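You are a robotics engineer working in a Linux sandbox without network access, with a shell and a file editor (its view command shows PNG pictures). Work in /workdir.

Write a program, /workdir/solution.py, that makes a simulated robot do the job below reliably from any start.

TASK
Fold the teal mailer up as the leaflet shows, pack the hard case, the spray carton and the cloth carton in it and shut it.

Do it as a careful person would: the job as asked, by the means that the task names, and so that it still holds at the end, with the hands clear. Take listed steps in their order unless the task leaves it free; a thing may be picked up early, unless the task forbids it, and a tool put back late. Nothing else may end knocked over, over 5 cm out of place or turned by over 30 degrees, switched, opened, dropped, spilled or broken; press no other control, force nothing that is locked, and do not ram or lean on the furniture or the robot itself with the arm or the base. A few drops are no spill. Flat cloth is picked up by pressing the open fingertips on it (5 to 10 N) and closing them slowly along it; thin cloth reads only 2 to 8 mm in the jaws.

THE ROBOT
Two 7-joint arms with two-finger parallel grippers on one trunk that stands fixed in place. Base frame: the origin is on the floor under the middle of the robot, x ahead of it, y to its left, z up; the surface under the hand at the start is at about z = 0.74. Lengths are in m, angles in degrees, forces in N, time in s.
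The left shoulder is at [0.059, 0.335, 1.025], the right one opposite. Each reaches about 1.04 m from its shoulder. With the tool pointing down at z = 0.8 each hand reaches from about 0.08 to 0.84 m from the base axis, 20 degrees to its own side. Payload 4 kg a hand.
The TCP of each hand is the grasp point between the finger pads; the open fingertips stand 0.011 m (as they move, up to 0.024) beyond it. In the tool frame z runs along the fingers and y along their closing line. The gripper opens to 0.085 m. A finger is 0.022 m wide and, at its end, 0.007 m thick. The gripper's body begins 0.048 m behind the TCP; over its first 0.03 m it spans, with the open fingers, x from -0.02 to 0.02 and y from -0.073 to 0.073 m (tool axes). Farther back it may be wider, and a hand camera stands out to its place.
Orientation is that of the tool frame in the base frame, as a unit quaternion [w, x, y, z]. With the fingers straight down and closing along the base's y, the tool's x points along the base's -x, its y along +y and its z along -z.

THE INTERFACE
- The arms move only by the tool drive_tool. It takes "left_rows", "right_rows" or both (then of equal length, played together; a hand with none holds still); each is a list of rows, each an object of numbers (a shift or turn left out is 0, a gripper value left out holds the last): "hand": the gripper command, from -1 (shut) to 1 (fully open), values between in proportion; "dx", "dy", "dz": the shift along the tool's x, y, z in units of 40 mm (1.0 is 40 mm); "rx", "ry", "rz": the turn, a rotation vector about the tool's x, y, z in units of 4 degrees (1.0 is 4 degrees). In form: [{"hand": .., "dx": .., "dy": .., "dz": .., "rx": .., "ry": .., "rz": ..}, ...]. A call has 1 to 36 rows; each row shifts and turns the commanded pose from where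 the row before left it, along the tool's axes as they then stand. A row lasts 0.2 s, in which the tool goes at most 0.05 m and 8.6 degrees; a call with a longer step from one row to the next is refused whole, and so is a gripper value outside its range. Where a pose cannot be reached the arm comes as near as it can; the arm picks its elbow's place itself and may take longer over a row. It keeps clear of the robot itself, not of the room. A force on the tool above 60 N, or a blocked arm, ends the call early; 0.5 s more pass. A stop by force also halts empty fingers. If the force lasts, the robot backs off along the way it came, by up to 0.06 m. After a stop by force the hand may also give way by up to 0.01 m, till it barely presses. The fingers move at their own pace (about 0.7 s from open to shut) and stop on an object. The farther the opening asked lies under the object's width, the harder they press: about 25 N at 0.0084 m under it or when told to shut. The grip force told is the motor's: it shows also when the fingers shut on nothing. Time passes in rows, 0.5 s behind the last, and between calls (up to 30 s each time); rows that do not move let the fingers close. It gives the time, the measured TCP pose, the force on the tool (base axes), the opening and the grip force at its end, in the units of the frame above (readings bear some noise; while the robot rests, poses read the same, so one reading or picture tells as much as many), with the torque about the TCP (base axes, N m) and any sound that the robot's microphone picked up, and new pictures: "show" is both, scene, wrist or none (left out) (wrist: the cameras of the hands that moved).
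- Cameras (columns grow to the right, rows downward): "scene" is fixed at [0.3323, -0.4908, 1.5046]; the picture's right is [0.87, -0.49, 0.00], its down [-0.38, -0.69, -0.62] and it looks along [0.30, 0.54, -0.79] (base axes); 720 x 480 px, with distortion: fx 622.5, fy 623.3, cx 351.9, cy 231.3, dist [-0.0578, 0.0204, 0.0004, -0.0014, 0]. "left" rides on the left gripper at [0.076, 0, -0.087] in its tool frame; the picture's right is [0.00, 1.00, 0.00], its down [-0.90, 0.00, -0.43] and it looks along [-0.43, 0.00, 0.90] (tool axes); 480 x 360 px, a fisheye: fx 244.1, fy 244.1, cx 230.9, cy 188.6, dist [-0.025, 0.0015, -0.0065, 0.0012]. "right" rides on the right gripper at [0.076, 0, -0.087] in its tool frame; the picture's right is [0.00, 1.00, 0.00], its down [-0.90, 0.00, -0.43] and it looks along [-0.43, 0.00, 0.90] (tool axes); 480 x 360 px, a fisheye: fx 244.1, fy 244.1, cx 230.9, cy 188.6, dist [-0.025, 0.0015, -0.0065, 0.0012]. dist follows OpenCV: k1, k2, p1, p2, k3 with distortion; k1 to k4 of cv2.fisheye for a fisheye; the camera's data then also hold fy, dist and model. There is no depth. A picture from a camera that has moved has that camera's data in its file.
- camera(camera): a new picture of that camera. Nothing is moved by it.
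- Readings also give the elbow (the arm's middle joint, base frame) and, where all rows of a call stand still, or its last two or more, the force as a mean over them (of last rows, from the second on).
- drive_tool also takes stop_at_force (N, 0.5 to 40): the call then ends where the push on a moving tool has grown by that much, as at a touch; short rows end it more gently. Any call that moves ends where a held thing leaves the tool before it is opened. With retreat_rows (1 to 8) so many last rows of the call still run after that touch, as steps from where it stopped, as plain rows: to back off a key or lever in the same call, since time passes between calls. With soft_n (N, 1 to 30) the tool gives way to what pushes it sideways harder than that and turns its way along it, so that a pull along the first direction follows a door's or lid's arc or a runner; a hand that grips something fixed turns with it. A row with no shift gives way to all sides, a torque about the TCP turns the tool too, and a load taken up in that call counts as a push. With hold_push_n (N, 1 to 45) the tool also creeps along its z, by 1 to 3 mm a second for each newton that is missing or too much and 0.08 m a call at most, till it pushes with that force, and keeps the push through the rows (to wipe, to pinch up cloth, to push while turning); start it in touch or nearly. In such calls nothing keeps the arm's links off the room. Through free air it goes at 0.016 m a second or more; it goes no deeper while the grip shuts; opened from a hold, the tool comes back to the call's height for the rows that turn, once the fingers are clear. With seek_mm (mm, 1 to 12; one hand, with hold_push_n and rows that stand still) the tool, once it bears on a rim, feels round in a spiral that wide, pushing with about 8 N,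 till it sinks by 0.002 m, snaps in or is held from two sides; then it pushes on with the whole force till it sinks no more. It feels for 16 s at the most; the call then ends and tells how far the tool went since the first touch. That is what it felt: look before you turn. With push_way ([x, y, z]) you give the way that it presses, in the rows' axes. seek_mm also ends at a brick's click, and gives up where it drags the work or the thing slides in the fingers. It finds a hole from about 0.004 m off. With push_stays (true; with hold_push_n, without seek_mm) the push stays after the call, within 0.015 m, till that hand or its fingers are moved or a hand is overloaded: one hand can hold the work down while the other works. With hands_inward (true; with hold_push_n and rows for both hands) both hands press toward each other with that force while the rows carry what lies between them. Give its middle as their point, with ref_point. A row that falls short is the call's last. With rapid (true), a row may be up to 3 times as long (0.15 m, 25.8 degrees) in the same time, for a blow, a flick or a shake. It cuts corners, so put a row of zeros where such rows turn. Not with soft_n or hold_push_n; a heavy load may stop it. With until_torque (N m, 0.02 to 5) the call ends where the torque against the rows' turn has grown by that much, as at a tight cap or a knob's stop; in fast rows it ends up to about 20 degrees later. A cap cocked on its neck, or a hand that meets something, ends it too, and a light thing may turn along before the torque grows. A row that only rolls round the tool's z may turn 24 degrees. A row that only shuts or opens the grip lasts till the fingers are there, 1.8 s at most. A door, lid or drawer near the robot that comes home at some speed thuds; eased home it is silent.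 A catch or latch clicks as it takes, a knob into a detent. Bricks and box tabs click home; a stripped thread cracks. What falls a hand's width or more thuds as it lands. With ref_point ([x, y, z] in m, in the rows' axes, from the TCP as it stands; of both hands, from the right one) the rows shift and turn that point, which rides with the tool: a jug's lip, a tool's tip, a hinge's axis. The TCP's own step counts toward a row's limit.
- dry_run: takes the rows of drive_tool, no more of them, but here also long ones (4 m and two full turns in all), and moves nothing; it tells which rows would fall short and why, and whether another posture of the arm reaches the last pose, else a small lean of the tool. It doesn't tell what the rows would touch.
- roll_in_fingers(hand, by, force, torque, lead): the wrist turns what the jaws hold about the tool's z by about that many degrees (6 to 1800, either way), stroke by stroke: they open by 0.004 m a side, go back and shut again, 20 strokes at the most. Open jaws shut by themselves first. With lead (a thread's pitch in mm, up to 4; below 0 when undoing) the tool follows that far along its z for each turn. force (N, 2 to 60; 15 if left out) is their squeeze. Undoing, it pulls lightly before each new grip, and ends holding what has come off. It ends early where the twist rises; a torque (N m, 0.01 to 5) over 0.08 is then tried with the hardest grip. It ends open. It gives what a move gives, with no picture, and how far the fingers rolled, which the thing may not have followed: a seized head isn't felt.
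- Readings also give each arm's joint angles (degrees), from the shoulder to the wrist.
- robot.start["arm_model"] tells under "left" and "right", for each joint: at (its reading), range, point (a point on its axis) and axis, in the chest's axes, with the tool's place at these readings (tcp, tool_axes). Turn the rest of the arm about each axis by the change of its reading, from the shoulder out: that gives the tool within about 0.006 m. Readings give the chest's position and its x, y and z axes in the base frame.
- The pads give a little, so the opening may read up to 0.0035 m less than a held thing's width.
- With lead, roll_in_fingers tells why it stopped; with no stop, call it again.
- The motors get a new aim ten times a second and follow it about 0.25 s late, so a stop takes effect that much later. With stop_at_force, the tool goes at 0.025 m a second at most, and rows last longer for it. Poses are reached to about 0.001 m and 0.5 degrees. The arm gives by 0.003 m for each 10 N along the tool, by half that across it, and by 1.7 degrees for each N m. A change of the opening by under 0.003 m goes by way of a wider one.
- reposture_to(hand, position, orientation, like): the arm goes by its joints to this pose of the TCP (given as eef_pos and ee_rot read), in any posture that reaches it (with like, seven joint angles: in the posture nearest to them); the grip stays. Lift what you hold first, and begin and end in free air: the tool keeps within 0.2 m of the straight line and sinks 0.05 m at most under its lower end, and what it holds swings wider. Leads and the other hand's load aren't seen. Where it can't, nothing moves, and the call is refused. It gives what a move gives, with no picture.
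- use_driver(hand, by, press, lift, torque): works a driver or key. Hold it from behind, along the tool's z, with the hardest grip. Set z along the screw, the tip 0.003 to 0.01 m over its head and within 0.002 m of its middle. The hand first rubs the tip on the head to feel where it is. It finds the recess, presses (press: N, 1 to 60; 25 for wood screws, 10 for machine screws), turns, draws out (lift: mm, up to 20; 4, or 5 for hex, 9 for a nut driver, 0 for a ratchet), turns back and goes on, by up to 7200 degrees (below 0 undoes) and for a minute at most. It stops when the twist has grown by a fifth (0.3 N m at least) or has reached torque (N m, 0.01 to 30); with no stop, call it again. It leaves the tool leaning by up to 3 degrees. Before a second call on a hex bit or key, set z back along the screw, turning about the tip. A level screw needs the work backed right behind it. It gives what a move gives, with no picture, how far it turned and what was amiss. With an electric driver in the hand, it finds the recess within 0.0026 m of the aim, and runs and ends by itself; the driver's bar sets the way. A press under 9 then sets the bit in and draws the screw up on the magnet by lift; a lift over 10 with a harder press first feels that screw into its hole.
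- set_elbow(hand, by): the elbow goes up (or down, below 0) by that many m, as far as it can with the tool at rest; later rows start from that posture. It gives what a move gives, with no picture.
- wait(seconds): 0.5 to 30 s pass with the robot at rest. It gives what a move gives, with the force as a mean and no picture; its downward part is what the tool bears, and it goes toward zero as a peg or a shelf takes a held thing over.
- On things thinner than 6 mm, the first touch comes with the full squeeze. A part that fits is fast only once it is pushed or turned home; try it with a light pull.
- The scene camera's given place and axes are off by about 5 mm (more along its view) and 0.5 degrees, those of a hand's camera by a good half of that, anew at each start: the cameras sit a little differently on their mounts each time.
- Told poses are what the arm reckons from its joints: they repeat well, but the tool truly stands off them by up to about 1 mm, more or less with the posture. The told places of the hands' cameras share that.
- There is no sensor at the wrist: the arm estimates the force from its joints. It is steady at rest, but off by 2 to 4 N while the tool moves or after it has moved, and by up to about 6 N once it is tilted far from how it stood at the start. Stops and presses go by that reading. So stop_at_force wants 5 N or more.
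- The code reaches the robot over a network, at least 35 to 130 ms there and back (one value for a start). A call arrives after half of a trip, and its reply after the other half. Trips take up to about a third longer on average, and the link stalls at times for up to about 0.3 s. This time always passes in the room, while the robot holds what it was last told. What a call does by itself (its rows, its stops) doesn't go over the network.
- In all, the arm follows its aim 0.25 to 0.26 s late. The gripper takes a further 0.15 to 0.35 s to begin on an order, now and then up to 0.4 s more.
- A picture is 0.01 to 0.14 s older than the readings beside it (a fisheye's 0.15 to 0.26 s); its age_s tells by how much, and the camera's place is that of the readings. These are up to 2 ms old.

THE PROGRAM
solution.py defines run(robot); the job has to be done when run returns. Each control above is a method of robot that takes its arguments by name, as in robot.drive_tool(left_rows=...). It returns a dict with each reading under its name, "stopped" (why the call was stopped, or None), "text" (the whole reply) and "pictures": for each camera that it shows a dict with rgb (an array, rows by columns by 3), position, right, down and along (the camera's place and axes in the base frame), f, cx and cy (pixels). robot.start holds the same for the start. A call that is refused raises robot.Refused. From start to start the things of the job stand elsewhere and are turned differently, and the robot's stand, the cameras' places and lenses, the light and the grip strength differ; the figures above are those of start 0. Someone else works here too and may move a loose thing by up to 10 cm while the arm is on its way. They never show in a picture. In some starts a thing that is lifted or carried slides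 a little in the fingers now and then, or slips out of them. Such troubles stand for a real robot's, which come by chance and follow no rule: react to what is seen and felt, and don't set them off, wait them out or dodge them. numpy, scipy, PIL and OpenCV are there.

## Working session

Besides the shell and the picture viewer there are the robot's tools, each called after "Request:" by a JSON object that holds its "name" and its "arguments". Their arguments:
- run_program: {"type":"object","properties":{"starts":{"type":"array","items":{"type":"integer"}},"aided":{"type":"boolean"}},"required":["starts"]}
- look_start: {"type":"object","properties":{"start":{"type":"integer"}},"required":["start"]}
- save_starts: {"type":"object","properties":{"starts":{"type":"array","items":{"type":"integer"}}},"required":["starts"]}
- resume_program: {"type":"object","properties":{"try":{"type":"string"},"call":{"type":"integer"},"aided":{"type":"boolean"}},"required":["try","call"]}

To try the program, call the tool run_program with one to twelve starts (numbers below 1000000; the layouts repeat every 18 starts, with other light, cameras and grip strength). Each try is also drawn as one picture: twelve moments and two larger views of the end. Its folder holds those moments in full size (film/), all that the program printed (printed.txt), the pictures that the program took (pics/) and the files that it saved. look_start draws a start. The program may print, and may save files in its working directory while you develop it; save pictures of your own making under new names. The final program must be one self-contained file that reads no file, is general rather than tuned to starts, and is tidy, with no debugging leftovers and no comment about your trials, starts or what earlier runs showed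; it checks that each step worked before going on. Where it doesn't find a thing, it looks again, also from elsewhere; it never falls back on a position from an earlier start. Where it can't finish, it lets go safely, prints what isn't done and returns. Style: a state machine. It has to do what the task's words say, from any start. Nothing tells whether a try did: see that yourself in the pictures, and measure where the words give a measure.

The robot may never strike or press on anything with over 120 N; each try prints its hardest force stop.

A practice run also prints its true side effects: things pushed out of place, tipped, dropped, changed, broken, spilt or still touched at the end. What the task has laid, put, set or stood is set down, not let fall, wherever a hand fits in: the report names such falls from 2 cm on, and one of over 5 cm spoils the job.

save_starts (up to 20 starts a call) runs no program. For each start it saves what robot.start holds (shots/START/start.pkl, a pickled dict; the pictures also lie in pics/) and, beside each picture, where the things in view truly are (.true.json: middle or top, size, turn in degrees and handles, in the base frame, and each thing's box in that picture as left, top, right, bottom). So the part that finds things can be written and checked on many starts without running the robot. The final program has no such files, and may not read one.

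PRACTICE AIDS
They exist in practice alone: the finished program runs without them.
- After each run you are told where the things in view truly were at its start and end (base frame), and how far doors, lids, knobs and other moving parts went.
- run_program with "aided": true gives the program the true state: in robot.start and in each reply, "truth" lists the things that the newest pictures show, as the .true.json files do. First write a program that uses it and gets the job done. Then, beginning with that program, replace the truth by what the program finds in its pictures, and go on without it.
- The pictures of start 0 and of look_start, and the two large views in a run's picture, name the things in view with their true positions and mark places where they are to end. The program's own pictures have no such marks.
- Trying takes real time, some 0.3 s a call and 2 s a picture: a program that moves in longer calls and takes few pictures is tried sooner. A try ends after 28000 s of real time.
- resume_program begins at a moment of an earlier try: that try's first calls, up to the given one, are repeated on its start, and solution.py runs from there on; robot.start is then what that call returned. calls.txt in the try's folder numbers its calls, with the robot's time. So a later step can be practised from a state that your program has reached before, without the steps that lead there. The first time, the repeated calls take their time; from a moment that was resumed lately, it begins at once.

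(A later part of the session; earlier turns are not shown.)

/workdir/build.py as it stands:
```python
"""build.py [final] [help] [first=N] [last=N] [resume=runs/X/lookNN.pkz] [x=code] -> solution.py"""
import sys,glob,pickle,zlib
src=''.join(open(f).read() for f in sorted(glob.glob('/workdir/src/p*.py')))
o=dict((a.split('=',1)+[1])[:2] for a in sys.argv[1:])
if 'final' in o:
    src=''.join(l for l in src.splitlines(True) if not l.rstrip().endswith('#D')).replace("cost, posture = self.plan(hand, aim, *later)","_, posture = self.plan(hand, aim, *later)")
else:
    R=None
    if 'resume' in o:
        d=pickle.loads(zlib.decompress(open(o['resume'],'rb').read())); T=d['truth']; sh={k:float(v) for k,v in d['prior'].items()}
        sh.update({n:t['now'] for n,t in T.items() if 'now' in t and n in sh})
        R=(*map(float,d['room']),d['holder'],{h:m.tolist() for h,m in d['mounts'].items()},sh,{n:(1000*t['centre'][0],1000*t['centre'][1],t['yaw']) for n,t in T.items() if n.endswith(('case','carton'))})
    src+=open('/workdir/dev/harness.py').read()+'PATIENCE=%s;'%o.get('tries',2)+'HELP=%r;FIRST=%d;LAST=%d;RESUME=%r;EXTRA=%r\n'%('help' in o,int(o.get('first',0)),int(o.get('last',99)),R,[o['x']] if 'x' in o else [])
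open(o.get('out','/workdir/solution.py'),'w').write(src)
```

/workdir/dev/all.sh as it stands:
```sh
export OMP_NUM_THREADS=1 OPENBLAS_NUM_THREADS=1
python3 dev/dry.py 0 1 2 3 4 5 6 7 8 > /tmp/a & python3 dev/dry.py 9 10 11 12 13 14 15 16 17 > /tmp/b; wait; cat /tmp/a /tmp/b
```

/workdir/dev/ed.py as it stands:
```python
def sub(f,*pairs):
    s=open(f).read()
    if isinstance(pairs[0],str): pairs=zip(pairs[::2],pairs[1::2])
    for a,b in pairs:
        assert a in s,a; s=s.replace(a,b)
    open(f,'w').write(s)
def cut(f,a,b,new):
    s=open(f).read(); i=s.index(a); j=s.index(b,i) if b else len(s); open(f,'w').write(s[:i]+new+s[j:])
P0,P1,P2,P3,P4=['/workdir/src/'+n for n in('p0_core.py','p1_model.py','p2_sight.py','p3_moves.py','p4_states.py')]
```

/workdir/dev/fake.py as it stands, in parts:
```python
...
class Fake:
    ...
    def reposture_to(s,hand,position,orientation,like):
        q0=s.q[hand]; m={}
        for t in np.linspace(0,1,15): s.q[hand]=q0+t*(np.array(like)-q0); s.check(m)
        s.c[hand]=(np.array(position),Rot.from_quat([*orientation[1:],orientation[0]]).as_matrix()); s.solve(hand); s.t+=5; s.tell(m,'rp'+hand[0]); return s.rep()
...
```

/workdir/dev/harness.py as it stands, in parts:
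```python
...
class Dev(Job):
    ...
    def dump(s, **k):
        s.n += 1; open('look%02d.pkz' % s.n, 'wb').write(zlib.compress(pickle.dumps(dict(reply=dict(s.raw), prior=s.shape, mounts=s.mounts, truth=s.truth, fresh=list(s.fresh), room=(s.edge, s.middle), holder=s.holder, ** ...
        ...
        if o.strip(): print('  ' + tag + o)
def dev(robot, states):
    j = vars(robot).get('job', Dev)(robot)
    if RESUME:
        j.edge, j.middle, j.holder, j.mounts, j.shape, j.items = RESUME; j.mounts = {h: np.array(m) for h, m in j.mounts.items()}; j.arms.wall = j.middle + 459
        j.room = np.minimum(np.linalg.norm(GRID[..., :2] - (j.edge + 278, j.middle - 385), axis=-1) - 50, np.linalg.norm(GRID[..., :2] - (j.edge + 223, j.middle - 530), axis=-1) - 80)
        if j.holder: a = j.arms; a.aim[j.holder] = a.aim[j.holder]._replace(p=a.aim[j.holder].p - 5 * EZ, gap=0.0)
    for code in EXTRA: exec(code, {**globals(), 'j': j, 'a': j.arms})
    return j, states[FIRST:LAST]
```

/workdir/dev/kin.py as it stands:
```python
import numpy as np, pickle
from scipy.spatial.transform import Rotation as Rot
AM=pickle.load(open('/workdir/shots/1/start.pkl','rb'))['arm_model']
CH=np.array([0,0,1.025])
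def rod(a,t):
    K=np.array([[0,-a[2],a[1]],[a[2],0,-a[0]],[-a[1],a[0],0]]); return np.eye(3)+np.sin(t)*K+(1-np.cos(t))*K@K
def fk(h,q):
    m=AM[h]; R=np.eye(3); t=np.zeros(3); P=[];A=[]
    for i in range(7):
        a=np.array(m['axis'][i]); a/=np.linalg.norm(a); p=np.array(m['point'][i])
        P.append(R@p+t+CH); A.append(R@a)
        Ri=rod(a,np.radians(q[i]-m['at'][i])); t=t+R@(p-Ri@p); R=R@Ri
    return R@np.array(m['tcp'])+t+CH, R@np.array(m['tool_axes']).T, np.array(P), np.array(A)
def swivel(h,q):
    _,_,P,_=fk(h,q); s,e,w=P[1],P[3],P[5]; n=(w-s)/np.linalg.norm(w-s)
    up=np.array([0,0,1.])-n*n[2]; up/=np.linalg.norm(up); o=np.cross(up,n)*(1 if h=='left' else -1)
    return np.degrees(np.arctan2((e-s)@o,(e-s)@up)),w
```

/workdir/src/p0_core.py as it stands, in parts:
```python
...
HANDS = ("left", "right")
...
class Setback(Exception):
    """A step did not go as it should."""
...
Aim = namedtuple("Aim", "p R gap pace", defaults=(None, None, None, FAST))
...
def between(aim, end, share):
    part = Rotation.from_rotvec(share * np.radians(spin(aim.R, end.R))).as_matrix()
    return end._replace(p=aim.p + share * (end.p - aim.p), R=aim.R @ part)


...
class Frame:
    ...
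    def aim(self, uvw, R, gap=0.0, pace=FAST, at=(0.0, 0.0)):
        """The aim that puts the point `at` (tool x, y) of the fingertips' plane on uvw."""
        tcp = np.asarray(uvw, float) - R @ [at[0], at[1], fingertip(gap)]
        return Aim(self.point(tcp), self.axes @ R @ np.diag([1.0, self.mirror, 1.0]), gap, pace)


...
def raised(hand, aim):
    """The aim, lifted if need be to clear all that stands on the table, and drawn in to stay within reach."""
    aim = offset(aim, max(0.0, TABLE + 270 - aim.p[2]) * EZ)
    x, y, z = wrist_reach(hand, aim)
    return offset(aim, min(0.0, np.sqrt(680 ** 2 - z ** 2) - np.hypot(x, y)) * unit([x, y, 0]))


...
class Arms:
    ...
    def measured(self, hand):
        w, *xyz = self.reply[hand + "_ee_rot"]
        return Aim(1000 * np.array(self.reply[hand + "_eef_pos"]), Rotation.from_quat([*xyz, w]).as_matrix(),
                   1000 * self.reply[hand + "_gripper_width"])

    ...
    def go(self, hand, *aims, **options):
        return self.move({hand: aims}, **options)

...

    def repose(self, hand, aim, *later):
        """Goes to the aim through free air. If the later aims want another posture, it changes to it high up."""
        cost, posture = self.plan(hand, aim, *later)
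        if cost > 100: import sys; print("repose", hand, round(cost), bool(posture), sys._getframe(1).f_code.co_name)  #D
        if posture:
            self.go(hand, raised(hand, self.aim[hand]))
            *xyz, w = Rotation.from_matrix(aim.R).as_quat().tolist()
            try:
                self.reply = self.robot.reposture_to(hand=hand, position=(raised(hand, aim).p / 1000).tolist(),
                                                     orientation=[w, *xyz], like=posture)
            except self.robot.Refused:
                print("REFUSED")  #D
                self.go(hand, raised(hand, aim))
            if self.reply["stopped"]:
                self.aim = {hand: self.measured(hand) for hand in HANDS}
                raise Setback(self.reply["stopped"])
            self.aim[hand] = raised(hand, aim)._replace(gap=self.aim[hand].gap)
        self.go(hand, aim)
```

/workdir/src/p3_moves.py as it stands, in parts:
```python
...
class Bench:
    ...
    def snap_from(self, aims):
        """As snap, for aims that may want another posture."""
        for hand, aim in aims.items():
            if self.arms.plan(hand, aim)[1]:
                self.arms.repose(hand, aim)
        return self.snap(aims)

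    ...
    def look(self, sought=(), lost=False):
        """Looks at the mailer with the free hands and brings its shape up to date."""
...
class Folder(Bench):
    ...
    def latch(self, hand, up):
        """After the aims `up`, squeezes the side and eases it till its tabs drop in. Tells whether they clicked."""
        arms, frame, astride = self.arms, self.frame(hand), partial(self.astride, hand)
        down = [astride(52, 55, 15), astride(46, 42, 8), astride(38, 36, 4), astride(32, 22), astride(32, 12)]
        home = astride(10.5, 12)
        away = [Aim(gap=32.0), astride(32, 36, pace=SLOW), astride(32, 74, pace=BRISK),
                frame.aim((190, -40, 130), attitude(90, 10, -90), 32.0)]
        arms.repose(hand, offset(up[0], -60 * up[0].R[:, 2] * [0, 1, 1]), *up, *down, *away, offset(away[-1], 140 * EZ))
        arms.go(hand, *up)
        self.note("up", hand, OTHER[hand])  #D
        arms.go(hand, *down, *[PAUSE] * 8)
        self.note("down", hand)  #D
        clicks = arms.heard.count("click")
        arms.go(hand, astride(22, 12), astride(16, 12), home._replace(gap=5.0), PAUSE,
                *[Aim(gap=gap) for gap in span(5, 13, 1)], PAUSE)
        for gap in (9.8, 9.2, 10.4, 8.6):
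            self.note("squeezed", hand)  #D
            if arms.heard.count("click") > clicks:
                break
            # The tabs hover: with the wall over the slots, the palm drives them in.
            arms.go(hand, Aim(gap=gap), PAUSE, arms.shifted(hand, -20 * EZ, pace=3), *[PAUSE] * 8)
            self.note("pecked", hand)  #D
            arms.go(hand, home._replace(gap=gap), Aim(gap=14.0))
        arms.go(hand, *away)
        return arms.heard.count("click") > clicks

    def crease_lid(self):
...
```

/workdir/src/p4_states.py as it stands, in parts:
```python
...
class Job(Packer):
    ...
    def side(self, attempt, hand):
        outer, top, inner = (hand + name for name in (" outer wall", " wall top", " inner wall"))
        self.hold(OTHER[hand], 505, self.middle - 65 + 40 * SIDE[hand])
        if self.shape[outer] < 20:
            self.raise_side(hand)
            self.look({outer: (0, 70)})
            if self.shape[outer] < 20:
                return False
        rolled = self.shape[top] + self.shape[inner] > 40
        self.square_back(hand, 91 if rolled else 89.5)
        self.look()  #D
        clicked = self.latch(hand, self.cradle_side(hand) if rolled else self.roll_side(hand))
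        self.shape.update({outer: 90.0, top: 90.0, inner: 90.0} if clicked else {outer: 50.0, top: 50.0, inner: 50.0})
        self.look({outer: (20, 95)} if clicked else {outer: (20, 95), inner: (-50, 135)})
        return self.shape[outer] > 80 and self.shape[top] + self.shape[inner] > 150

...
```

```bash
cd /workdir && ls runs/057_start1 | head -50 | tr '\n' ' '; awk 'NR>=168 && NR<=186' runs/057_start1/calls.txt | cut -c1-260; cat dev/dry.py
```

```text
calls.txt film film.png look01.pkz look02.pkz look03.pkz look04.pkz look05.pkz look06.pkz look07.pkz look08.pkz look09.pkz look10.pkz look11.pkz look12.pkz look13.pkz look14.pkz look15.pkz look16.pkz look17.pkz look18.pkz look19.pkz look20.pkz pics printed.txt solution.py 168 450.9 s drive_tool
169 452.7 s drive_tool
170 454.1 s drive_tool
171 457.5 s drive_tool
172 460.6 s drive_tool
173 462.8 s drive_tool
174 462.9 s camera
175 465.9 s drive_tool
176 469.3 s drive_tool
177 474.0 s drive_tool
178 477.4 s drive_tool
179 478.4 s drive_tool
180 479.7 s drive_tool
181 481.1 s drive_tool
182 482.1 s drive_tool
183 483.1 s drive_tool
184 489.3 s reposture_to
185 490.5 s drive_tool
186 492.1 s drive_tool
"""dry.py starts... : offline kinematic check of the whole state machine (build first)"""
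import sys,json,io,contextlib,re; sys.path[:0]=['/workdir','/workdir/dev']
import solution as S, fake, numpy as np
ROOMS={0:(300,0),1:(250,0),2:(300,0),3:(350,50),4:(300,0),5:(400,0),6:(400,0),7:(300,0),8:(300,0),9:(350,100),10:(250,0),11:(350,50),12:(400,0),13:(300,0),14:(350,50),15:(400,0),16:(300,0),17:(350,50)}
LID=[162,0,4,39,143,-19,16,-22,175,-69,0,27,4,29,12,-2,-127,162]
class J(S.Job):
    def note(s,*a): pass
    tell=note
    def compare(s,a,b,*c): return a,b
    def snap(s,aims): s.arms.move({h:[a,S.PAUSE] for h,a in aims.items()}); return [0]
    def map_room(s,v): G=S.GRID; s.room=S.distance_to((np.hypot(G[...,0]-E-278,G[...,1]-Y+345)<53)|(G[...,0]>E+150)&(G[...,1]<Y-418)|(G[...,1]>Y+455)|(G[...,0]>E+420)&(G[...,1]<Y-270))
    def raise_back(s): S.Job.raise_back(s); s.shape['back wall']=42
    def set_back(s): S.Job.set_back(s); s.shape['back wall']=88
    def raise_side(s,h): S.Job.raise_side(s,h); s.shape[h+' outer wall']=42
    def latch(s,h,up): S.Job.latch(s,h,up); return True
    def pick(s,h,n,place,*a):
        r=S.Job.pick(s,h,n,place,*a); I[n]=np.array(place); s.inbox.add(n) if s.shape['lid'] else print('park',n,np.round(place)); return r
    def packed(s,n): return np.array(s.seq.pop(0) if n==S.CASE else [*S.ITEMS[n].place[:2],0]) if n in s.inbox else None
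S.fit=lambda v,sh,*a,**k:(dict(sh),1.); S.search=lambda v,sh,r:sh
S.find_edge=lambda v,x,y,ax:(E,Y+479)[ax]; S.find_item=lambda v,n,*a,**k:I[n]
S.find_blank=lambda v:{k:JJ.shape.get(k,p) for k,p in zip(S.POSE,P)}
def mk(r):
    global JJ; JJ=J(r); JJ.inbox=set(); JJ.seq=[[0,3,0]]*2+[[9,30,0]]+[[0,30,0]]*9; return JJ
for st in map(int,[a for a in sys.argv[1:] if a.isdigit()]):
    T={t['name']:t for c in('scene','left','right') for t in json.load(open(f'/workdir/shots/{st}/pics/000_{c}.true.json'))['things']}
    E,Y=ROOMS[st]
    if 'worn wheel' in T: c=T['worn wheel']['centre']; E,Y=round(1000*c[0]-278),round(1000*c[1]+345)
    I={n:np.array([1000*T[n]['centre'][0],1000*T[n]['centre'][1],T[n]['yaw']]) if n in T else np.array([E+200,Y+(380 if n==S.CASE else -200),20]) for n in S.ITEMS}
    P=[*(1000*np.array(T['teal mailer']['centre'][:2])),S.wrap(LID[st]-90)]
    P=next((eval(a) for a in sys.argv if ',' in a),P)
    r=fake.Fake(st,500+Y,quiet='v' not in sys.argv); r.room=(E,Y); r.job=mk; b=io.StringIO()
    with contextlib.redirect_stdout(b): S.run(r)
    if 'v' in sys.argv: print(b.getvalue()); continue
    W={}
    for l in b.getvalue().split('\n'):
        m=re.match(r'\s*\d+ t\s*[\d.]+ (\w+).*(\{.*\})',l)
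        if m:
            for k,v in eval(m.group(2)).items():
                if v<(3 if 'j' in k else 12) and not (k=='wall' and m.group(1).startswith('snap') and int(l.split()[0])<4): W[m.group(1)+':'+k]=min(v,W.get(m.group(1)+':'+k,99))
        elif l.startswith(('Trouble','Not')) or l.startswith('repose') and int(l.split()[2])>300 or l.startswith('park') and 'p' in sys.argv: W[l[:70]]=''
    print(st,E,Y,'t%.0f'%r.t,' '.join('%s %s;'%kv for kv in W.items()))
```

```bash
cd /workdir && cat dev/fake.py | head -120; python3 - <<'E'
import pickle,zlib
for n in (13,14,15,16,17,18):
    d=pickle.loads(zlib.decompress(open('runs/057_start1/look%02d.pkz'%n,'rb').read())); r=d['reply']
    print(n,r['t'],r['left_joint angles'],r['left_elbow'],r['left_eef_pos'])
E
python3 dev/dry.py 1 v | grep -n "raise_side\|grip_front" | cut -c1-200 | tail -22
```

```text
"""offline kinematic stand-in for the robot: pinv joints + clearances"""
import sys,pickle,numpy as np,traceback
sys.path.insert(0,'/workdir/dev')
from kin import fk,swivel,Rot
from scipy.spatial import cKDTree
LIM=np.array([[-175,175],[-126,126],[-175,175],[2,145],[-175,175],[-117,117],[-175,175]])
def box(x0,x1,y0,y1,h0,h1,s=7):
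    g=[np.linspace(a,b,max(2,int(abs(b-a)/s)+1)) for a,b in((x0,x1),(y0,y1),(h0,h1))]
    P=np.stack(np.meshgrid(*g,indexing='ij'),-1); m=np.ones(P.shape[:3],bool); m[1:-1,1:-1,1:-1]=False
    return P[m]
_c={}
def handpts(gap):
    gap=round(gap/5)*5
    if gap not in _c:
        h0=24-(np.sqrt(57.15**2-(gap/2-5.5)**2)-32.9); P=[]
        for s in(1,-1):
            P.append(box(-11,11,s*gap/2,s*(gap/2+7),h0,h0+37)); P.append(box(-11,11,s*gap/2,s*(gap/2+13),h0+6,h0+37))
            for t in np.linspace(0,1,8):
                y=(1-t)*min(73,31+gap/2)+t*62; h=(1-t)*(44+h0)+t*87
                P.append(box(-14-5*t,14+5*t,s*(gap/2*(1-t)),s*y,h-3,h+3))
        P.append(box(-19,19,-62,62,87,105)); P.append(box(60,100,-20,20,105,140)); P.append(box(-54,-32,-20,20,105,145)); P.append(box(38,90,-45,45,150,205))
        a=np.linspace(0,6.28,28)
        for h in np.arange(105,340,10): r=38 if h<160 else 45; P.append(np.c_[r*np.cos(a),r*np.sin(a),0*a+h])
        P=np.vstack(P); P[:,2]=24-P[:,2]; _c[gap]=P
    return _c[gap]
class Fake:
    class Refused(Exception): pass
    def __init__(s,start,wall=500,quiet=False):
        d=pickle.load(open(f'/workdir/shots/{start}/start.pkl','rb')); s.d=d; s.wall=wall; s.quiet=quiet
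        s.q={h:np.array(d[h+'_joint angles'],float) for h in('left','right')}; s.g={h:85. for h in s.q}; s.t=0
        s.c={h:fk(h,s.q[h])[:2] for h in s.q}; s.start={**d,**s.rep()}; s.worst={}; s.cloud=None; s.n=0
    def rep(s):
        r={'t':round(s.t,1),'stopped':None,'text':''}
        for h in s.q:
            p,R=s.c[h]; x=Rot.from_matrix(R).as_quat()
            r.update({h+'_eef_pos':list(p),h+'_ee_rot':[x[3],*x[:3]],h+'_ft_force':[0,0,0],h+'_gripper_width':(s.g[h]+8 if round(s.g[h],2) in(43,19,57) else max(3,s.g[h]))/1000,h+'_joint angles':list(s.q[h]),h+'_elbow':list(fk(h,s.q[h])[2][3])})
        return r
    def solve(s,h):
        for i in range(3):
            p,R,P,A=fk(h,s.q[h]); J=np.vstack([np.cross(A,p-P).T,A.T]); e=np.r_[s.c[h][0]-p,Rot.from_matrix(s.c[h][1]@R.T).as_rotvec()]
            s.q[h]=s.q[h]+np.degrees(J.T@np.linalg.solve(J@J.T+1e-6*np.eye(6),e))*(0.5 if i==0 else 1)
    def check(s,m):
        pts={};arm={}
        def low(k,v): m[k]=min(m.get(k,1e9),v)
        for h in s.q:
            p,R,P,A=fk(h,s.q[h]); pts[h]=p*1000+handpts(s.g[h])@R.T; P=P*1000
            t=np.linspace(0,1,12)[:,None]; arm[h]=np.vstack([P[1]+t*(P[3]-P[1]),P[3]+t*(P[5]-P[3]),P[5]+t*(p*1000-130*R[:,2]-P[5])])
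            mg=np.minimum(s.q[h]-LIM[:,0],LIM[:,1]-s.q[h]); low(h[0]+'j%d'%(mg.argmin()+1),mg.min())
            low(h[0]+'mast',np.hypot(arm[h][:,0]+80,arm[h][:,1]).min()-80)
        low('wall',min(s.wall-arm['left'][:,1].max()-65,s.wall-pts['left'][:,1].max()))
        if hasattr(s,'room'):
            E,Y=s.room; st=np.array([[E+223,Y-490,z] for z in (780,810,845)])
            low('stack',cKDTree(st).query(arm['right'])[0].min()-50-50); low('table',min(pts[h][pts[h][:,0]>E][:,2].min(initial=999) for h in pts)-740+40)
            low('leaf',min((E+475+0.25*(pts[h][:,2]-740)-pts[h][:,0]).min() for h in pts))
        low('hh',min(99,cKDTree(pts['left']).query(pts['right'],distance_upper_bound=40)[0].min()))
        low('aa',cKDTree(arm['left']).query(arm['right'])[0].min()-95)
    def tell(s,m,what):
        s.n+=1
        st=[f for f in traceback.extract_stack() if f.name not in('move','go','repose','tell','drive_tool','reposture_to','travel')][-1]
        bad={k:round(v) for k,v in m.items() if v<(10 if 'j' in k else 25)}
        if bad or not s.quiet: print('%3d t%5.1f %-16s L%-4d %-4s'%(s.n,s.t,st.name,st.lineno,what),' '.join('%s sw%3d w%4d%4d%5d'%(h[0],swivel(h,s.q[h])[0],*s.q[h][4:]) for h in s.q),bad or '',*([(s.c[h][0]*1000).round().astype(int) for h in s.q]+[s.q[h][:4].round().astype(int) for h in s.q] if 'q' in sys.argv else []))
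    def drive_tool(s,left_rows=None,right_rows=None,**kw):
        rows={h:r for h,r in(('left',left_rows),('right',right_rows)) if r}; m={}; n=max(map(len,rows.values())); assert n<=36
        for i in range(n):
            for h,r in rows.items():
                r=r[i]; p,R=s.c[h]; d=np.array([r.get(k,0) for k in('dx','dy','dz')])*.04; w=np.array([r.get(k,0) for k in('rx','ry','rz')])*4
                assert np.linalg.norm(d)<=.0501 and np.linalg.norm(w)<=8.6
                s.c[h]=(p+R@d,R@Rot.from_rotvec(np.radians(w)).as_matrix()); s.solve(h)
                if 'hand' in r: s.g[h]=(r['hand']+1)*42.5
            s.check(m)
        s.t+=n*.2+.6; s.tell(m,''.join(h[0] for h in rows)); return s.rep()
    def reposture_to(s,hand,position,orientation,like):
        q0=s.q[hand]; m={}
        for t in np.linspace(0,1,15): s.q[hand]=q0+t*(np.array(like)-q0); s.check(m)
        s.c[hand]=(np.array(position),Rot.from_quat([*orientation[1:],orientation[0]]).as_matrix()); s.solve(hand); s.t+=5; s.tell(m,'rp'+hand[0]); return s.rep()
    def wait(s,seconds): s.t+=seconds; return s.rep()
    def camera(s,camera): return {**s.rep(),'pictures':{camera:s.d['pictures'][camera]}}
13 406.4 [17.4, 37.5, -7.1, 111.0, -27.1, 26.9, -88.8] [0.306, 0.259, 1.3588] [0.4498, 0.0748, 0.7983]
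14 432.0 [17.3, 37.6, -7.2, 111.0, -27.2, 26.7, -88.6] [0.3059, 0.2588, 1.3591] [0.4501, 0.0744, 0.7979]
15 457.5 [45.1, 0.1, -13.4, 122.6, 41.7, 46.1, -85.4] [0.0639, 0.3339, 1.446] [0.3693, 0.1055, 1.0196]
16 469.3 [15.8, 0.7, -42.3, 121.8, 41.5, 46.4, -84.4] [0.0631, 0.336, 1.4461] [0.3686, 0.1071, 1.0202]
17 482.1 [16.1, 1.4, -42.5, 121.4, 42.0, 46.7, -85.2] [0.067, 0.335, 1.4462] [0.3691, 0.1043, 1.0197]
18 507.6 [60.7, -0.5, 2.6, 122.9, 41.0, 45.9, -84.3] [0.063, 0.3359, 1.446] [0.3697, 0.1057, 1.0202]
131:117 t340.0 raise_side       L990  r    l sw  7 w -18  30  -97 r sw-16 w -66  58   62 
132:118 t342.0 raise_side       L991  lr   l sw  9 w -19  25  -95 r sw-16 w -65  59   61 
133:119 t348.8 raise_side       L992  r    l sw  9 w -19  25  -95 r sw-15 w -55  67   46 
154:repose right 207 True grip_front
155:139 t405.4 grip_front       L930  r    l sw  9 w -19  25  -95 r sw-11 w-152 -36  117 
156:140 t410.4 grip_front       L930  rpr  l sw  9 w -19  25  -95 r sw-30 w -34  74   95 
157:141 t411.6 grip_front       L930  r    l sw  9 w -19  25  -95 r sw-32 w -45  61  105 
158:142 t415.4 grip_front       L931  r    l sw  9 w -19  25  -95 r sw-32 w -68  54  121 {'hh': 15}
159:143 t417.8 grip_front       L934  l    l sw  6 w -19  38  -84 r sw-32 w -68  54  121 {'hh': 22}
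160:144 t418.6 grip_front       L936  r    l sw  6 w -19  38  -84 r sw-32 w -68  54  121 
164:148 t426.0 raise_side       L986  l    l sw  0 w  41  46  -84 r sw-31 w -68  54  134 
165:149 t431.0 raise_side       L986  rpl  l sw -7 w -44  72   23 r sw-31 w -68  54  134 
166:150 t432.2 raise_side       L986  l    l sw -7 w -53  58   39 r sw-31 w -68  54  134 
167:151 t433.8 raise_side       L987  l    l sw -6 w -62  49   55 r sw-31 w -68  54  134 
168:152 t435.8 raise_side       L989  r    l sw -6 w -62  49   55 r sw-31 w -63  57  128 
169:153 t436.8 raise_side       L990  l    l sw -5 w -63  48   54 r sw-31 w -63  57  128 
170:154 t438.8 raise_side       L991  lr   l sw -6 w -62  48   54 r sw-31 w -68  54  134 
171:155 t445.6 raise_side       L992  l    l sw -7 w -52  59   37 r sw-31 w -68  54  134 
198:179 t527.0 grip_front       L930  l    l sw-18 w -32  53  -93 r sw-31 w -68  54  134 
199:180 t530.8 grip_front       L931  l    l sw-15 w -53  40  -77 r sw-31 w -68  54  134 {'hh': 15}
200:181 t533.2 grip_front       L934  r    l sw-15 w -53  40  -77 r sw-30 w -54  62  138 
201:182 t534.0 grip_front       L936  l    l sw-15 w -53  40  -77 r sw-30 w -54  62  138 
```

```bash
cd /workdir && cat > dev/replan.py <<'E'
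"""replan.py pkz start 'code' : runs code on the offline robot from that dump's state"""
import sys; sys.path[:0]=['/workdir','/workdir/dev']
import pickle,zlib,fake,solution as S,numpy as np
from kin import fk
d=pickle.loads(zlib.decompress(open(sys.argv[1],'rb').read())); r=fake.Fake(0,d['room'][1]+461)
for h in r.q: r.q[h]=np.array(d['reply'][h+'_joint angles'],float); r.c[h]=fk(h,r.q[h])[:2]; r.g[h]=0
r.start=r.rep()
class J(S.Job):
    def note(s,*a): pass
j=J(r); j.edge,j.middle=d['room']; j.arms.wall=j.middle+459; j.shape=d['prior']; j.holder=d['holder']
t=r.tell
def tell(m,w): t(m,w); print('    elbows',*[(1000*fk(h,r.q[h])[2][3]).round() for h in r.q],r.q['left'].round())
r.tell=tell; p=j.arms.plan
def plan(*a): o=p(*a); print('plan',o); return o
j.arms.plan=plan
exec(sys.argv[2])
E
python3 dev/replan.py runs/057_start1/look15.pkz 'j.raise_side("left")'
```

```text
plan (np.float64(-8.6199735887202), None)
  1 t  1.8 raise_side       L986  l    l sw  5 w -41  49   29 r sw-12 w -53  39  121 
    elbows [ 297.  363. 1371.] [ 280. -205. 1361.] [ -7.  35.  -8. 104. -42.  50.  30.]
  2 t  3.4 raise_side       L987  l    l sw  9 w -46  37   44 r sw-12 w -53  39  121 
    elbows [ 366.  396. 1307.] [ 280. -205. 1361.] [-11.  48. -11. 107. -47.  38.  44.]
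  3 t  5.4 raise_side       L989  r    l sw  9 w -46  37   44 r sw-13 w -48  43  115 
    elbows [ 366.  396. 1307.] [ 254. -209. 1378.] [-11.  48. -11. 107. -47.  38.  44.]
  4 t  6.4 raise_side       L990  l    l sw  9 w -47  36   42 r sw-13 w -48  43  115 
    elbows [ 368.  386. 1306.] [ 254. -209. 1378.] [ -9.  48. -12. 107. -48.  37.  43.]
  5 t  8.4 raise_side       L991  lr   l sw  9 w -47  36   42 r sw-12 w -53  39  121 
    elbows [ 365.  385. 1310.] [ 280. -205. 1361.] [ -9.  48. -12. 107. -48.  37.  42.]
  6 t 15.2 raise_side       L992  l    l sw  5 w -41  51   28 r sw-12 w -53  39  121 
    elbows [ 291.  362. 1376.] [ 280. -205. 1361.] [ -7.  34.  -8. 104. -41.  51.  29.]
```

```bash
cd /workdir && cat > /tmp/e.py <<'E'
import sys; sys.path.insert(0,'/workdir/dev')
from ed import *
sub(P3,'''            self.note("squeezed", hand)  #D
            if arms.heard.count("click") > clicks:
                break
            # The tabs hover: with the wall over the slots, the palm drives them in.
''','''            self.note("squeezed", hand)  #D
            # With the wall held over the slots, the palm drives the tabs home.
''','''            arms.go(hand, home._replace(gap=gap), Aim(gap=14.0))
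''','''            arms.go(hand, home._replace(gap=gap), Aim(gap=14.0))
            if arms.heard.count("click") > clicks:
                break
''')
sub(P4,'self.look({outer: (20, 95)} if clicked else','self.look({outer: (20, 70)} if clicked else','self.shape[outer] > 80 and','self.shape[outer] > 77 and')
cut(P0,'    def repose(self, hand, aim, *later):',None,'''    def change_posture(self, hand, aim, posture):
        """Goes by the joints to this posture, high over the aim."""
        high = raised(hand, aim)._replace(gap=self.aim[hand].gap)
        *xyz, w = Rotation.from_matrix(aim.R).as_quat().tolist()
        self.go(hand, raised(hand, self.aim[hand]))
        try:
            self.reply = self.robot.reposture_to(hand=hand, position=(high.p / 1000).tolist(), orientation=[w, *xyz],
                                                 like=posture)
        except self.robot.Refused:
            print("REFUSED")  #D
            self.go(hand, high)
        if self.reply["stopped"]:
            self.aim = {hand: self.measured(hand) for hand in HANDS}
            raise Setback(self.reply["stopped"])
        self.aim[hand] = high

    def repose(self, hand, aim, *later):
        """Goes to the aim through free air, checking on the way that the arm's posture suits the later aims."""
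        for share in (0.5, 1, None):
            cost, posture = self.plan(hand, aim, *later)
            if cost > 100 or posture: import sys; print("repose", hand, share, round(cost), bool(posture), sys._getframe(1).f_code.co_name)  #D
            if posture:
                self.change_posture(hand, aim, posture)
                self.go(hand, aim)
                break
            if share:
                self.go(hand, between(self.aim[hand], aim, share))
''')
sub(P3,'''            if self.arms.plan(hand, aim)[1]:
                self.arms.repose(hand, aim)
''','''            posture = self.arms.plan(hand, aim)[1]
            if posture:
                self.arms.change_posture(hand, aim, posture)
''')
sub('/workdir/dev/harness.py','''def dev(robot, states):
    j = vars(robot).get('job', Dev)(robot)
''','''class Logged:
    def __init__(s, robot): s._r = robot; s._f = open('calls.pkl', 'wb')
    def __getattr__(s, n):
        f = getattr(s._r, n)
        if n not in ('drive_tool', 'reposture_to', 'wait'): return f
        def g(**k):
            r = f(**k); pickle.dump((n, k, {a: b for a, b in r.items() if a not in ('pictures', 'truth')}), s._f); s._f.flush(); return r
        return g
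def dev(robot, states):
    global print
    if 'job' not in vars(robot):
        import builtins
        log = open('log.txt', 'w'); robot = Logged(robot)
        def print(*a):
            builtins.print(*a, file=log, flush=True)
            if LOUD or str(a[0]).startswith(('Trouble', 'Not', 'The mailer')): builtins.print(' '.join(map(str, a))[:150])
    j = vars(robot).get('job', Dev)(robot)
''')
sub('/workdir/build.py',"'PATIENCE=%s;'%o.get('tries',2)","'LOUD=%r;'%('loud' in o)+'PATIENCE=%s;'%o.get('tries',2)")
E
python3 /tmp/e.py && python3 build.py help && sh dev/all.sh
```

```text
Traceback (most recent call last):
  File "/workdir/dev/dry.py", line 40, in <module>
    elif l.startswith(('Trouble','Not')) or l.startswith('repose') and int(l.split()[2])>300 or l.startswith('park') and 'p' in sys.argv: W[l[:70]]=''
                                                                       ~~~^^^^^^^^^^^^^^
ValueError: invalid literal for int() with base 10: '0.5'
Traceback (most recent call last):
  File "/workdir/dev/dry.py", line 40, in <module>
    elif l.startswith(('Trouble','Not')) or l.startswith('repose') and int(l.split()[2])>300 or l.startswith('park') and 'p' in sys.argv: W[l[:70]]=''
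                                                                       ~~~^^^^^^^^^^^^^^
ValueError: invalid literal for int() with base 10: '0.5'
```

```bash
cd /workdir && sed -i 's/int(l.split()\[2\])>300/int(l.split()[3])>300/' dev/dry.py && sh dev/all.sh
```

```text
0 300 0 t836 
1 250 0 t764 release_front:rj4 2; set_back:leaf 11; grip_front:rj4 1;
2 300 0 t777 
3 350 50 t771 
4 300 0 t783 
5 400 0 t757 
6 400 0 t731 
7 300 0 t780 
8 300 0 t803 slide:wall 10; change_posture:wall 8;
9 350 100 t765 pick:wall 11; snap:wall 11;
10 250 0 t771 release_front:rj4 2; set_back:leaf 11; grip_front:rj4 1;
11 350 50 t753 raise_back:lj7 0;
12 400 0 t738 
13 300 0 t805 
14 350 50 t772 
15 400 0 t728 
16 300 0 t841 
17 350 50 t823 
```

Request:
{"name": "run_program", "arguments": {"starts": [8,10,11,5], "aided": true}}

```text
start 8: the program ran to its end; ended at 905 s after 364 calls; force stops 0; side effects: none; picture: runs/058_start8/film.png
truly, at the start (base frame, m): teal mailer middle [0.54, 0.03, 0.741], turned 85.0 degrees; hard case middle [0.524, 0.355, 0.757], turned -43.0 degrees; teal mailer inside top [0.536, 0.03, 0.743], turned 85.0 degrees; spray carton middle [0.367, -0.225, 0.751], turned -17.0 degrees; cloth carton middle [0.38, -0.148, 0.749], turned 149.0 degrees; teal mailer left back ear middle [0.443, -0.087, 0.741], turned to 0.0 degrees (shut 90.0, open 0.0); teal mailer left wall top middle [0.526, -0.139, 0.741], turned to 0.0 degrees (shut 90.0, open 0.0); teal mailer left inner wall middle [0.523, -0.173, 0.741], turned to 0.0 degrees (shut 90.0, open 0.0); teal mailer left outer wall middle [0.529, -0.105, 0.741], turned to -0.0 degrees (shut 90.0, open 0.0); teal mailer right back ear middle [0.465, 0.162, 0.741], turned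 to 0.0 degrees (shut 90.0, open 0.0); teal mailer left lid wing middle [0.356, -0.07, 0.741], turned to 0.0 degrees (shut 90.0, open 0.0); teal mailer right lid wing middle [0.376, 0.16, 0.741], turned to 0.0 degrees (shut 90.0, open 0.0); teal mailer back wall middle [0.452, 0.037, 0.741], turned to -0.0 degrees (shut 90.0, open 0.0); teal mailer right outer wall middle [0.552, 0.164, 0.741], turned to -0.0 degrees (shut 90.0, open 0.0); teal mailer lid middle [0.366, 0.045, 0.741], turned to -0.0 degrees (shut 90.0, open 0.0); teal mailer right wall top middle [0.555, 0.199, 0.741], turned to 0.0 degrees (shut 90.0, open 0.0)
truly, at the end (base frame, m): teal mailer right wall top middle [0.457, -0.116, 0.805], turned to 89.3 degrees (shut 90.0, open 0.0); teal mailer left wall top middle [0.472, 0.084, 0.805], turned to 90.2 degrees (shut 90.0, open 0.0); teal mailer right front ear middle [0.423, -0.114, 0.773], turned to 89.5 degrees (shut 90.0, open 0.0); teal mailer right lid wing middle [0.458, -0.107, 0.779], turned to 91.8 degrees (shut 90.0, open 0.0); teal mailer right outer wall middle [0.457, -0.119, 0.773], turned to 89.6 degrees (shut 90.0, open 0.0); teal mailer right inner wall middle [0.457, -0.112, 0.774], turned to 90.0 degrees (shut 90.0, open 0.0); teal mailer left lid wing middle [0.472, 0.074, 0.779], turned to 93.1 degrees (shut 90.0, open 0.0); teal mailer left outer wall middle [0.472, 0.087, 0.773], turned to 89.6 degrees (shut 90.0, open 0.0); teal mailer left inner wall middle [0.472, 0.08, 0.773], turned to 89.1 degrees (shut 90.0, open 0.0); teal mailer lid middle [0.465, -0.016, 0.802], turned to 91.2 degrees (shut 90.0, open 0.0); teal mailer front wall middle [0.406, -0.012, 0.773], turned to 86.0 degrees (shut 90.0, open 0.0);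 teal mailer tuck flap middle [0.411, -0.012, 0.772], turned to 88.3 degrees (shut 90.0, open 0.0); teal mailer back wall middle [0.52, -0.02, 0.773], turned to 91.2 degrees (shut 90.0, open 0.0); hand nut middle [0.523, -0.49, 0.878], turned -90.0 degrees; clamp flange middle [0.523, -0.49, 0.859], turned -90.0 degrees; worn wheel middle [0.578, -0.345, 0.754], turned -50.0 degrees
truly, parts that move: teal mailer left back ear turns from 90 (shut) to 0 (open) degrees: 0 at the start, -76 to 151.5 on the way, 89.8 at the end; teal mailer left wall top turns from 90 (shut) to 0 (open) degrees: 0 at the start, -0.7 to 99.2 on the way, 90.2 at the end; teal mailer left inner wall turns from 90 (shut) to 0 (open) degrees: 0 at the start, 0 to 99 on the way, 89.1 at the end; teal mailer left outer wall turns from 90 (shut) to 0 (open) degrees: -0 at the start, -1.6 to 90.4 on the way, 89.6 at the end; teal mailer right back ear turns from 90 (shut) to 0 (open) degrees: 0 at the start, -76 to 152.9 on the way, 89.5 at the end; teal mailer left lid wing turns from 90 (shut) to 0 (open) degrees: 0 at the start, 0 to 160.5 on the way, 93.1 at the end; teal mailer right lid wing turns from 90 (shut) to 0 (open) degrees: 0 at the start, -0.3 to 154.9 on the way, 91.8 at the end; teal mailer back wall turns from 90 (shut) to 0 (open) degrees: -0 at the start, -0.6 to 161.5 on the way, 91.2 at the end
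Trouble while laying the blank straight: stopped in row 1 (right hand): the held thing left the tool; the commanded pose is now the measured one
Trouble while packing the hard case: the fingers met something on their way to the hard case
Trouble while packing the cloth carton: stopped in row 22 (right hand): the held thing left the tool; the commanded pose is now the measured one
The mailer is folded, packed and shut.

start 10: the program ran to its end; ended at 570 s after 233 calls; force stops 0; side effects: mo box front is still touched; picture: runs/058_start10/film.png
truly, at the start (base frame, m): teal mailer middle [0.321, 0.066, 0.741], turned -90.0 degrees; hard case middle [0.456, 0.385, 0.757], turned -30.0 degrees; teal mailer inside top [0.325, 0.066, 0.743], turned -90.0 degrees; spray carton middle [0.386, -0.3, 0.751], turned 152.0 degrees; cloth carton middle [0.566, -0.203, 0.749], turned 58.0 degrees; teal mailer left lid wing middle [0.496, 0.182, 0.741], turned to 0.0 degrees (shut 90.0, open 0.0); teal mailer left back ear middle [0.407, 0.191, 0.741], turned to 0.0 degrees (shut 90.0, open 0.0); teal mailer lid middle [0.496, 0.067, 0.741], turned to -0.0 degrees (shut 90.0, open 0.0); teal mailer tuck flap middle [0.579, 0.067, 0.741], turned to -0.0 degrees (shut 90.0, open 0.0); worn wheel middle [0.528, -0.345, 0.754], turned -50.0 degrees; teal mailer back wall middle [0.41, 0.066, 0.741], turned to -0.0 degrees (shut 90.0, open 0.0); teal mailer right lid wing middle [0.497, -0.049, 0.741], turned to 0.0 degrees (shut 90.0, open 0.0); teal mailer left outer wall middle [0.321, 0.201, 0.741], turned to -0.0 degrees (shut 90.0, open 0.0); teal mailer left wall top middle [0.32, 0.236, 0.741], turned to 0.0 degrees (shut 90.0, open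 0.0); teal mailer right back ear middle [0.409, -0.059, 0.741], turned to 0.0 degrees (shut 90.0, open 0.0); hand nut middle [0.473, -0.49, 0.878], turned -90.0 degrees
truly, at the end (base frame, m): teal mailer middle [0.507, -0.065, 0.742], turned -90.0 degrees; hard case middle [0.456, 0.385, 0.757], turned -30.0 degrees; teal mailer inside top [0.511, -0.065, 0.743], turned -90.0 degrees; spray carton middle [0.385, -0.343, 0.751], turned 90.0 degrees; cloth carton middle [0.61, -0.43, 0.749], turned 0.0 degrees; teal mailer right front ear middle [0.475, -0.165, 0.772], turned to 89.5 degrees (shut 90.0, open 0.0); teal mailer front wall middle [0.45, -0.065, 0.773], turned to 89.0 degrees (shut 90.0, open 0.0); teal mailer right wall top middle [0.507, -0.165, 0.805], turned to 89.4 degrees (shut 90.0, open 0.0); teal mailer right inner wall middle [0.507, -0.162, 0.774], turned to 90.0 degrees (shut 90.0, open 0.0); teal mailer right outer wall middle [0.507, -0.169, 0.773], turned to 89.6 degrees (shut 90.0, open 0.0); teal mailer left lid wing middle [0.565, 0.05, 0.86], turned to 0.9 degrees (shut 90.0, open 0.0); teal mailer back wall middle [0.564, -0.065, 0.773], turned to 88.8 degrees (shut 90.0, open 0.0); teal mailer right lid wing middle [0.566, -0.18, 0.86], turned to 0.0 degrees (shut 90.0, open 0.0); teal mailer lid middle [0.566, -0.065, 0.859], turned to 0.6 degrees (shut 90.0, open 0.0); teal mailer left wall top middle [0.507, 0.077, 0.794], turned to 53.9 degrees (shut 90.0, open 0.0); teal mailer left inner wall middle [0.507, 0.045, 0.804], turned to 62.7 degrees (shut 90.0, open 0.0)
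truly, parts that move: teal mailer left lid wing turns from 90 (shut) to 0 (open) degrees: 0 at the start, 0 to 1 on the way, 0.9 at the end; teal mailer left back ear turns from 90 (shut) to 0 (open) degrees: 0 at the start, -77.7 to 155.7 on the way, 89.5 at the end; teal mailer lid turns from 90 (shut) to 0 (open) degrees: -0 at the start, -0.1 to 8.3 on the way, 0.6 at the end; teal mailer tuck flap turns from 90 (shut) to 0 (open) degrees: -0 at the start, -0 to 1.4 on the way, 0.9 at the end; teal mailer back wall turns from 90 (shut) to 0 (open) degrees: -0 at the start, -0.4 to 162.1 on the way, 88.8 at the end; teal mailer right lid wing turns from 90 (shut) to 0 (open) degrees: 0 at the start, 0 to 0 on the way, 0 at the end; teal mailer left outer wall turns from 90 (shut) to 0 (open) degrees: -0 at the start, -1 to 90.4 on the way, 89.9 at the end; teal mailer left wall top turns from 90 (shut) to 0 (open) degrees: 0 at the start, -0.7 to 99.3 on the way, 53.9 at the end
Trouble while locking the left side: stopped in row 7 (left hand): the arm was blocked (upper arm on something outside); the commanded pose is now the
Not done: locking the left side; folding the lid's left wing; folding the lid's right wing; folding the tuck flap; packing the hard case; making room

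start 11: the program ran to its end; ended at 805 s after 311 calls; force stops 0; side effects: none; picture: runs/058_start11/film.png
truly, at the start (base frame, m): teal mailer middle [0.516, 0.104, 0.741], turned -63.0 degrees; hard case middle [0.606, 0.43, 0.757], turned 59.0 degrees; teal mailer inside top [0.52, 0.106, 0.743], turned -63.0 degrees; spray carton middle [0.443, -0.209, 0.751], turned 22.0 degrees; cloth carton middle [0.707, -0.139, 0.749], turned 101.0 degrees; teal mailer left back ear middle [0.536, 0.255, 0.741], turned to 0.0 degrees (shut 90.0, open 0.0); teal mailer left lid wing middle [0.619, 0.287, 0.741], turned to 0.0 degrees (shut 90.0, open 0.0); teal mailer left inner wall middle [0.423, 0.286, 0.741], turned to 0.0 degrees (shut 90.0, open 0.0); teal mailer left wall top middle [0.439, 0.255, 0.741], turned to 0.0 degrees (shut 90.0, open 0.0); teal mailer left outer wall middle [0.455, 0.224, 0.741], turned to -0.0 degrees (shut 90.0, open 0.0); teal mailer right front ear middle [0.496, -0.046, 0.741], turned to -0.0 degrees (shut 90.0, open 0.0); teal mailer right inner wall middle [0.61, -0.077, 0.741], turned to 0.0 degrees (shut 90.0, open 0.0); worn wheel middle [0.628, -0.295, 0.754], turned -50.0 degrees; hand nut middle [0.573, -0.44, 0.878], turned -90.0 degrees; teal mailer right wall top middle [0.594, -0.047, 0.741], turned to 0.0 degrees (shut 90.0, open 0.0); clamp flange middle [0.573, -0.44, 0.859], turned -90.0 degrees
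truly, at the end (base frame, m): teal mailer right wall top middle [0.456, -0.103, 0.805], turned to 88.5 degrees (shut 90.0, open 0.0); teal mailer left wall top middle [0.466, 0.098, 0.805], turned to 90.0 degrees (shut 90.0, open 0.0); teal mailer right front ear middle [0.422, -0.101, 0.773], turned to 89.5 degrees (shut 90.0, open 0.0); teal mailer right lid wing middle [0.457, -0.093, 0.779], turned to 92.5 degrees (shut 90.0, open 0.0); teal mailer right outer wall middle [0.456, -0.106, 0.773], turned to 89.6 degrees (shut 90.0, open 0.0); teal mailer right inner wall middle [0.456, -0.099, 0.774], turned to 90.9 degrees (shut 90.0, open 0.0); teal mailer left lid wing middle [0.467, 0.088, 0.779], turned to 92.1 degrees (shut 90.0, open 0.0); teal mailer left outer wall middle [0.466, 0.101, 0.773], turned to 89.6 degrees (shut 90.0, open 0.0); teal mailer left inner wall middle [0.466, 0.094, 0.774], turned to 89.4 degrees (shut 90.0, open 0.0); teal mailer lid middle [0.461, -0.003, 0.802], turned to 91.2 degrees (shut 90.0, open 0.0); teal mailer front wall middle [0.402, 0.0, 0.773], turned to 86.1 degrees (shut 90.0, open 0.0); teal mailer tuck flap middle [0.407, 0.0, 0.772], turned to 88.3 degrees (shut 90.0, open 0.0); teal mailer back wall middle [0.517, -0.005, 0.773], turned to 91.2 degrees (shut 90.0, open 0.0); hand nut middle [0.573, -0.44, 0.878], turned -90.0 degrees; clamp flange middle [0.573, -0.44, 0.859], turned -90.0 degrees; new wheel middle [0.573, -0.44, 0.84], turned -90.0 degrees
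truly, parts that move: teal mailer left back ear turns from 90 (shut) to 0 (open) degrees: 0 at the start, -77.5 to 156.7 on the way, 89.5 at the end; teal mailer left lid wing turns from 90 (shut) to 0 (open) degrees: 0 at the start, 0 to 157.9 on the way, 92.1 at the end; teal mailer left inner wall turns from 90 (shut) to 0 (open) degrees: 0 at the start, 0 to 97.1 on the way, 89.4 at the end; teal mailer left wall top turns from 90 (shut) to 0 (open) degrees: 0 at the start, -0.6 to 99.1 on the way, 90 at the end; teal mailer left outer wall turns from 90 (shut) to 0 (open) degrees: -0 at the start, -1 to 90.4 on the way, 89.6 at the end; teal mailer right front ear turns from 90 (shut) to 0 (open) degrees: -0 at the start, -0.3 to 153.5 on the way, 89.5 at the end; teal mailer right inner wall turns from 90 (shut) to 0 (open) degrees: 0 at the start, 0 to 99.1 on the way, 90.9 at the end; teal mailer right wall top turns from 90 (shut) to 0 (open) degrees: 0 at the start, 0 to 99 on the way, 88.5 at the end
The mailer is folded, packed and shut.

start 5: the program ran to its end; ended at 884 s after 353 calls; force stops 0; side effects: none; picture: runs/058_start5/film.png
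truly, at the start (base frame, m): teal mailer middle [0.579, 0.064, 0.741], turned -109.0 degrees; hard case middle [0.646, 0.354, 0.757], turned 2.0 degrees; teal mailer inside top [0.583, 0.063, 0.743], turned -109.0 degrees; spray carton middle [0.446, -0.168, 0.751], turned -41.0 degrees; cloth carton middle [0.551, -0.232, 0.749], turned -42.0 degrees; teal mailer left front ear middle [0.538, 0.21, 0.741], turned to -0.0 degrees (shut 90.0, open 0.0); teal mailer left outer wall middle [0.623, 0.192, 0.741], turned to -0.0 degrees (shut 90.0, open 0.0); teal mailer front wall middle [0.496, 0.093, 0.741], turned to 0.0 degrees (shut 90.0, open 0.0); teal mailer left wall top middle [0.635, 0.224, 0.741], turned to 0.0 degrees (shut 90.0, open 0.0); teal mailer right inner wall middle [0.513, -0.129, 0.741], turned to 0.0 degrees (shut 90.0, open 0.0); teal mailer left inner wall middle [0.646, 0.257, 0.741], turned to 0.0 degrees (shut 90.0, open 0.0); teal mailer right wall top middle [0.524, -0.097, 0.741], turned to 0.0 degrees (shut 90.0, open 0.0); teal mailer right front ear middle [0.457, -0.026, 0.741], turned to -0.0 degrees (shut 90.0, open 0.0); teal mailer right outer wall middle [0.535, -0.064, 0.741], turned to -0.0 degrees (shut 90.0, open 0.0); teal mailer left back ear middle [0.702, 0.154, 0.741], turned to 0.0 degrees (shut 90.0, open 0.0); teal mailer right back ear middle [0.62, -0.082, 0.741], turned to 0.0 degrees (shut 90.0, open 0.0)
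truly, at the end (base frame, m): teal mailer right wall top middle [0.473, -0.118, 0.805], turned to 89.6 degrees (shut 90.0, open 0.0); teal mailer left wall top middle [0.486, 0.082, 0.804], turned to 91.3 degrees (shut 90.0, open 0.0); teal mailer right lid wing middle [0.475, -0.109, 0.779], turned to 92.6 degrees (shut 90.0, open 0.0); teal mailer right outer wall middle [0.473, -0.121, 0.773], turned to 89.6 degrees (shut 90.0, open 0.0); teal mailer right inner wall middle [0.474, -0.114, 0.774], turned to 89.8 degrees (shut 90.0, open 0.0); teal mailer left lid wing middle [0.487, 0.074, 0.779], turned to 90.3 degrees (shut 90.0, open 0.0); teal mailer left outer wall middle [0.486, 0.085, 0.773], turned to 89.6 degrees (shut 90.0, open 0.0); teal mailer left inner wall middle [0.486, 0.078, 0.773], turned to 88.1 degrees (shut 90.0, open 0.0); teal mailer lid middle [0.48, -0.018, 0.802], turned to 91.2 degrees (shut 90.0, open 0.0); teal mailer front wall middle [0.421, -0.014, 0.773], turned to 86.3 degrees (shut 90.0, open 0.0); teal mailer tuck flap middle [0.426, -0.014, 0.772], turned to 88.3 degrees (shut 90.0, open 0.0); teal mailer back wall middle [0.536, -0.022, 0.773], turned to 91.2 degrees (shut 90.0, open 0.0); hand nut middle [0.623, -0.49, 0.878], turned -90.0 degrees; clamp flange middle [0.623, -0.49, 0.859], turned -90.0 degrees
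truly, parts that move: teal mailer left front ear turns from 90 (shut) to 0 (open) degrees: -0 at the start, -0 to 150.3 on the way, 89.5 at the end; teal mailer left outer wall turns from 90 (shut) to 0 (open) degrees: -0 at the start, -2.9 to 90.4 on the way, 89.6 at the end; teal mailer front wall turns from 90 (shut) to 0 (open) degrees: 0 at the start, -3.4 to 89.9 on the way, 86.3 at the end; teal mailer left wall top turns from 90 (shut) to 0 (open) degrees: 0 at the start, -0.7 to 99.1 on the way, 91.3 at the end; teal mailer right inner wall turns from 90 (shut) to 0 (open) degrees: 0 at the start, 0 to 99 on the way, 89.8 at the end; teal mailer left inner wall turns from 90 (shut) to 0 (open) degrees: 0 at the start, -0.3 to 98.2 on the way, 88.1 at the end; teal mailer right wall top turns from 90 (shut) to 0 (open) degrees: 0 at the start, 0 to 99.3 on the way, 89.6 at the end; teal mailer right front ear turns from 90 (shut) to 0 (open) degrees: -0 at the start, -7.2 to 151.6 on the way, 89.5 at the end
Trouble while laying the blank straight: the spray carton is not in the fingers
The mailer is folded, packed and shut.
```

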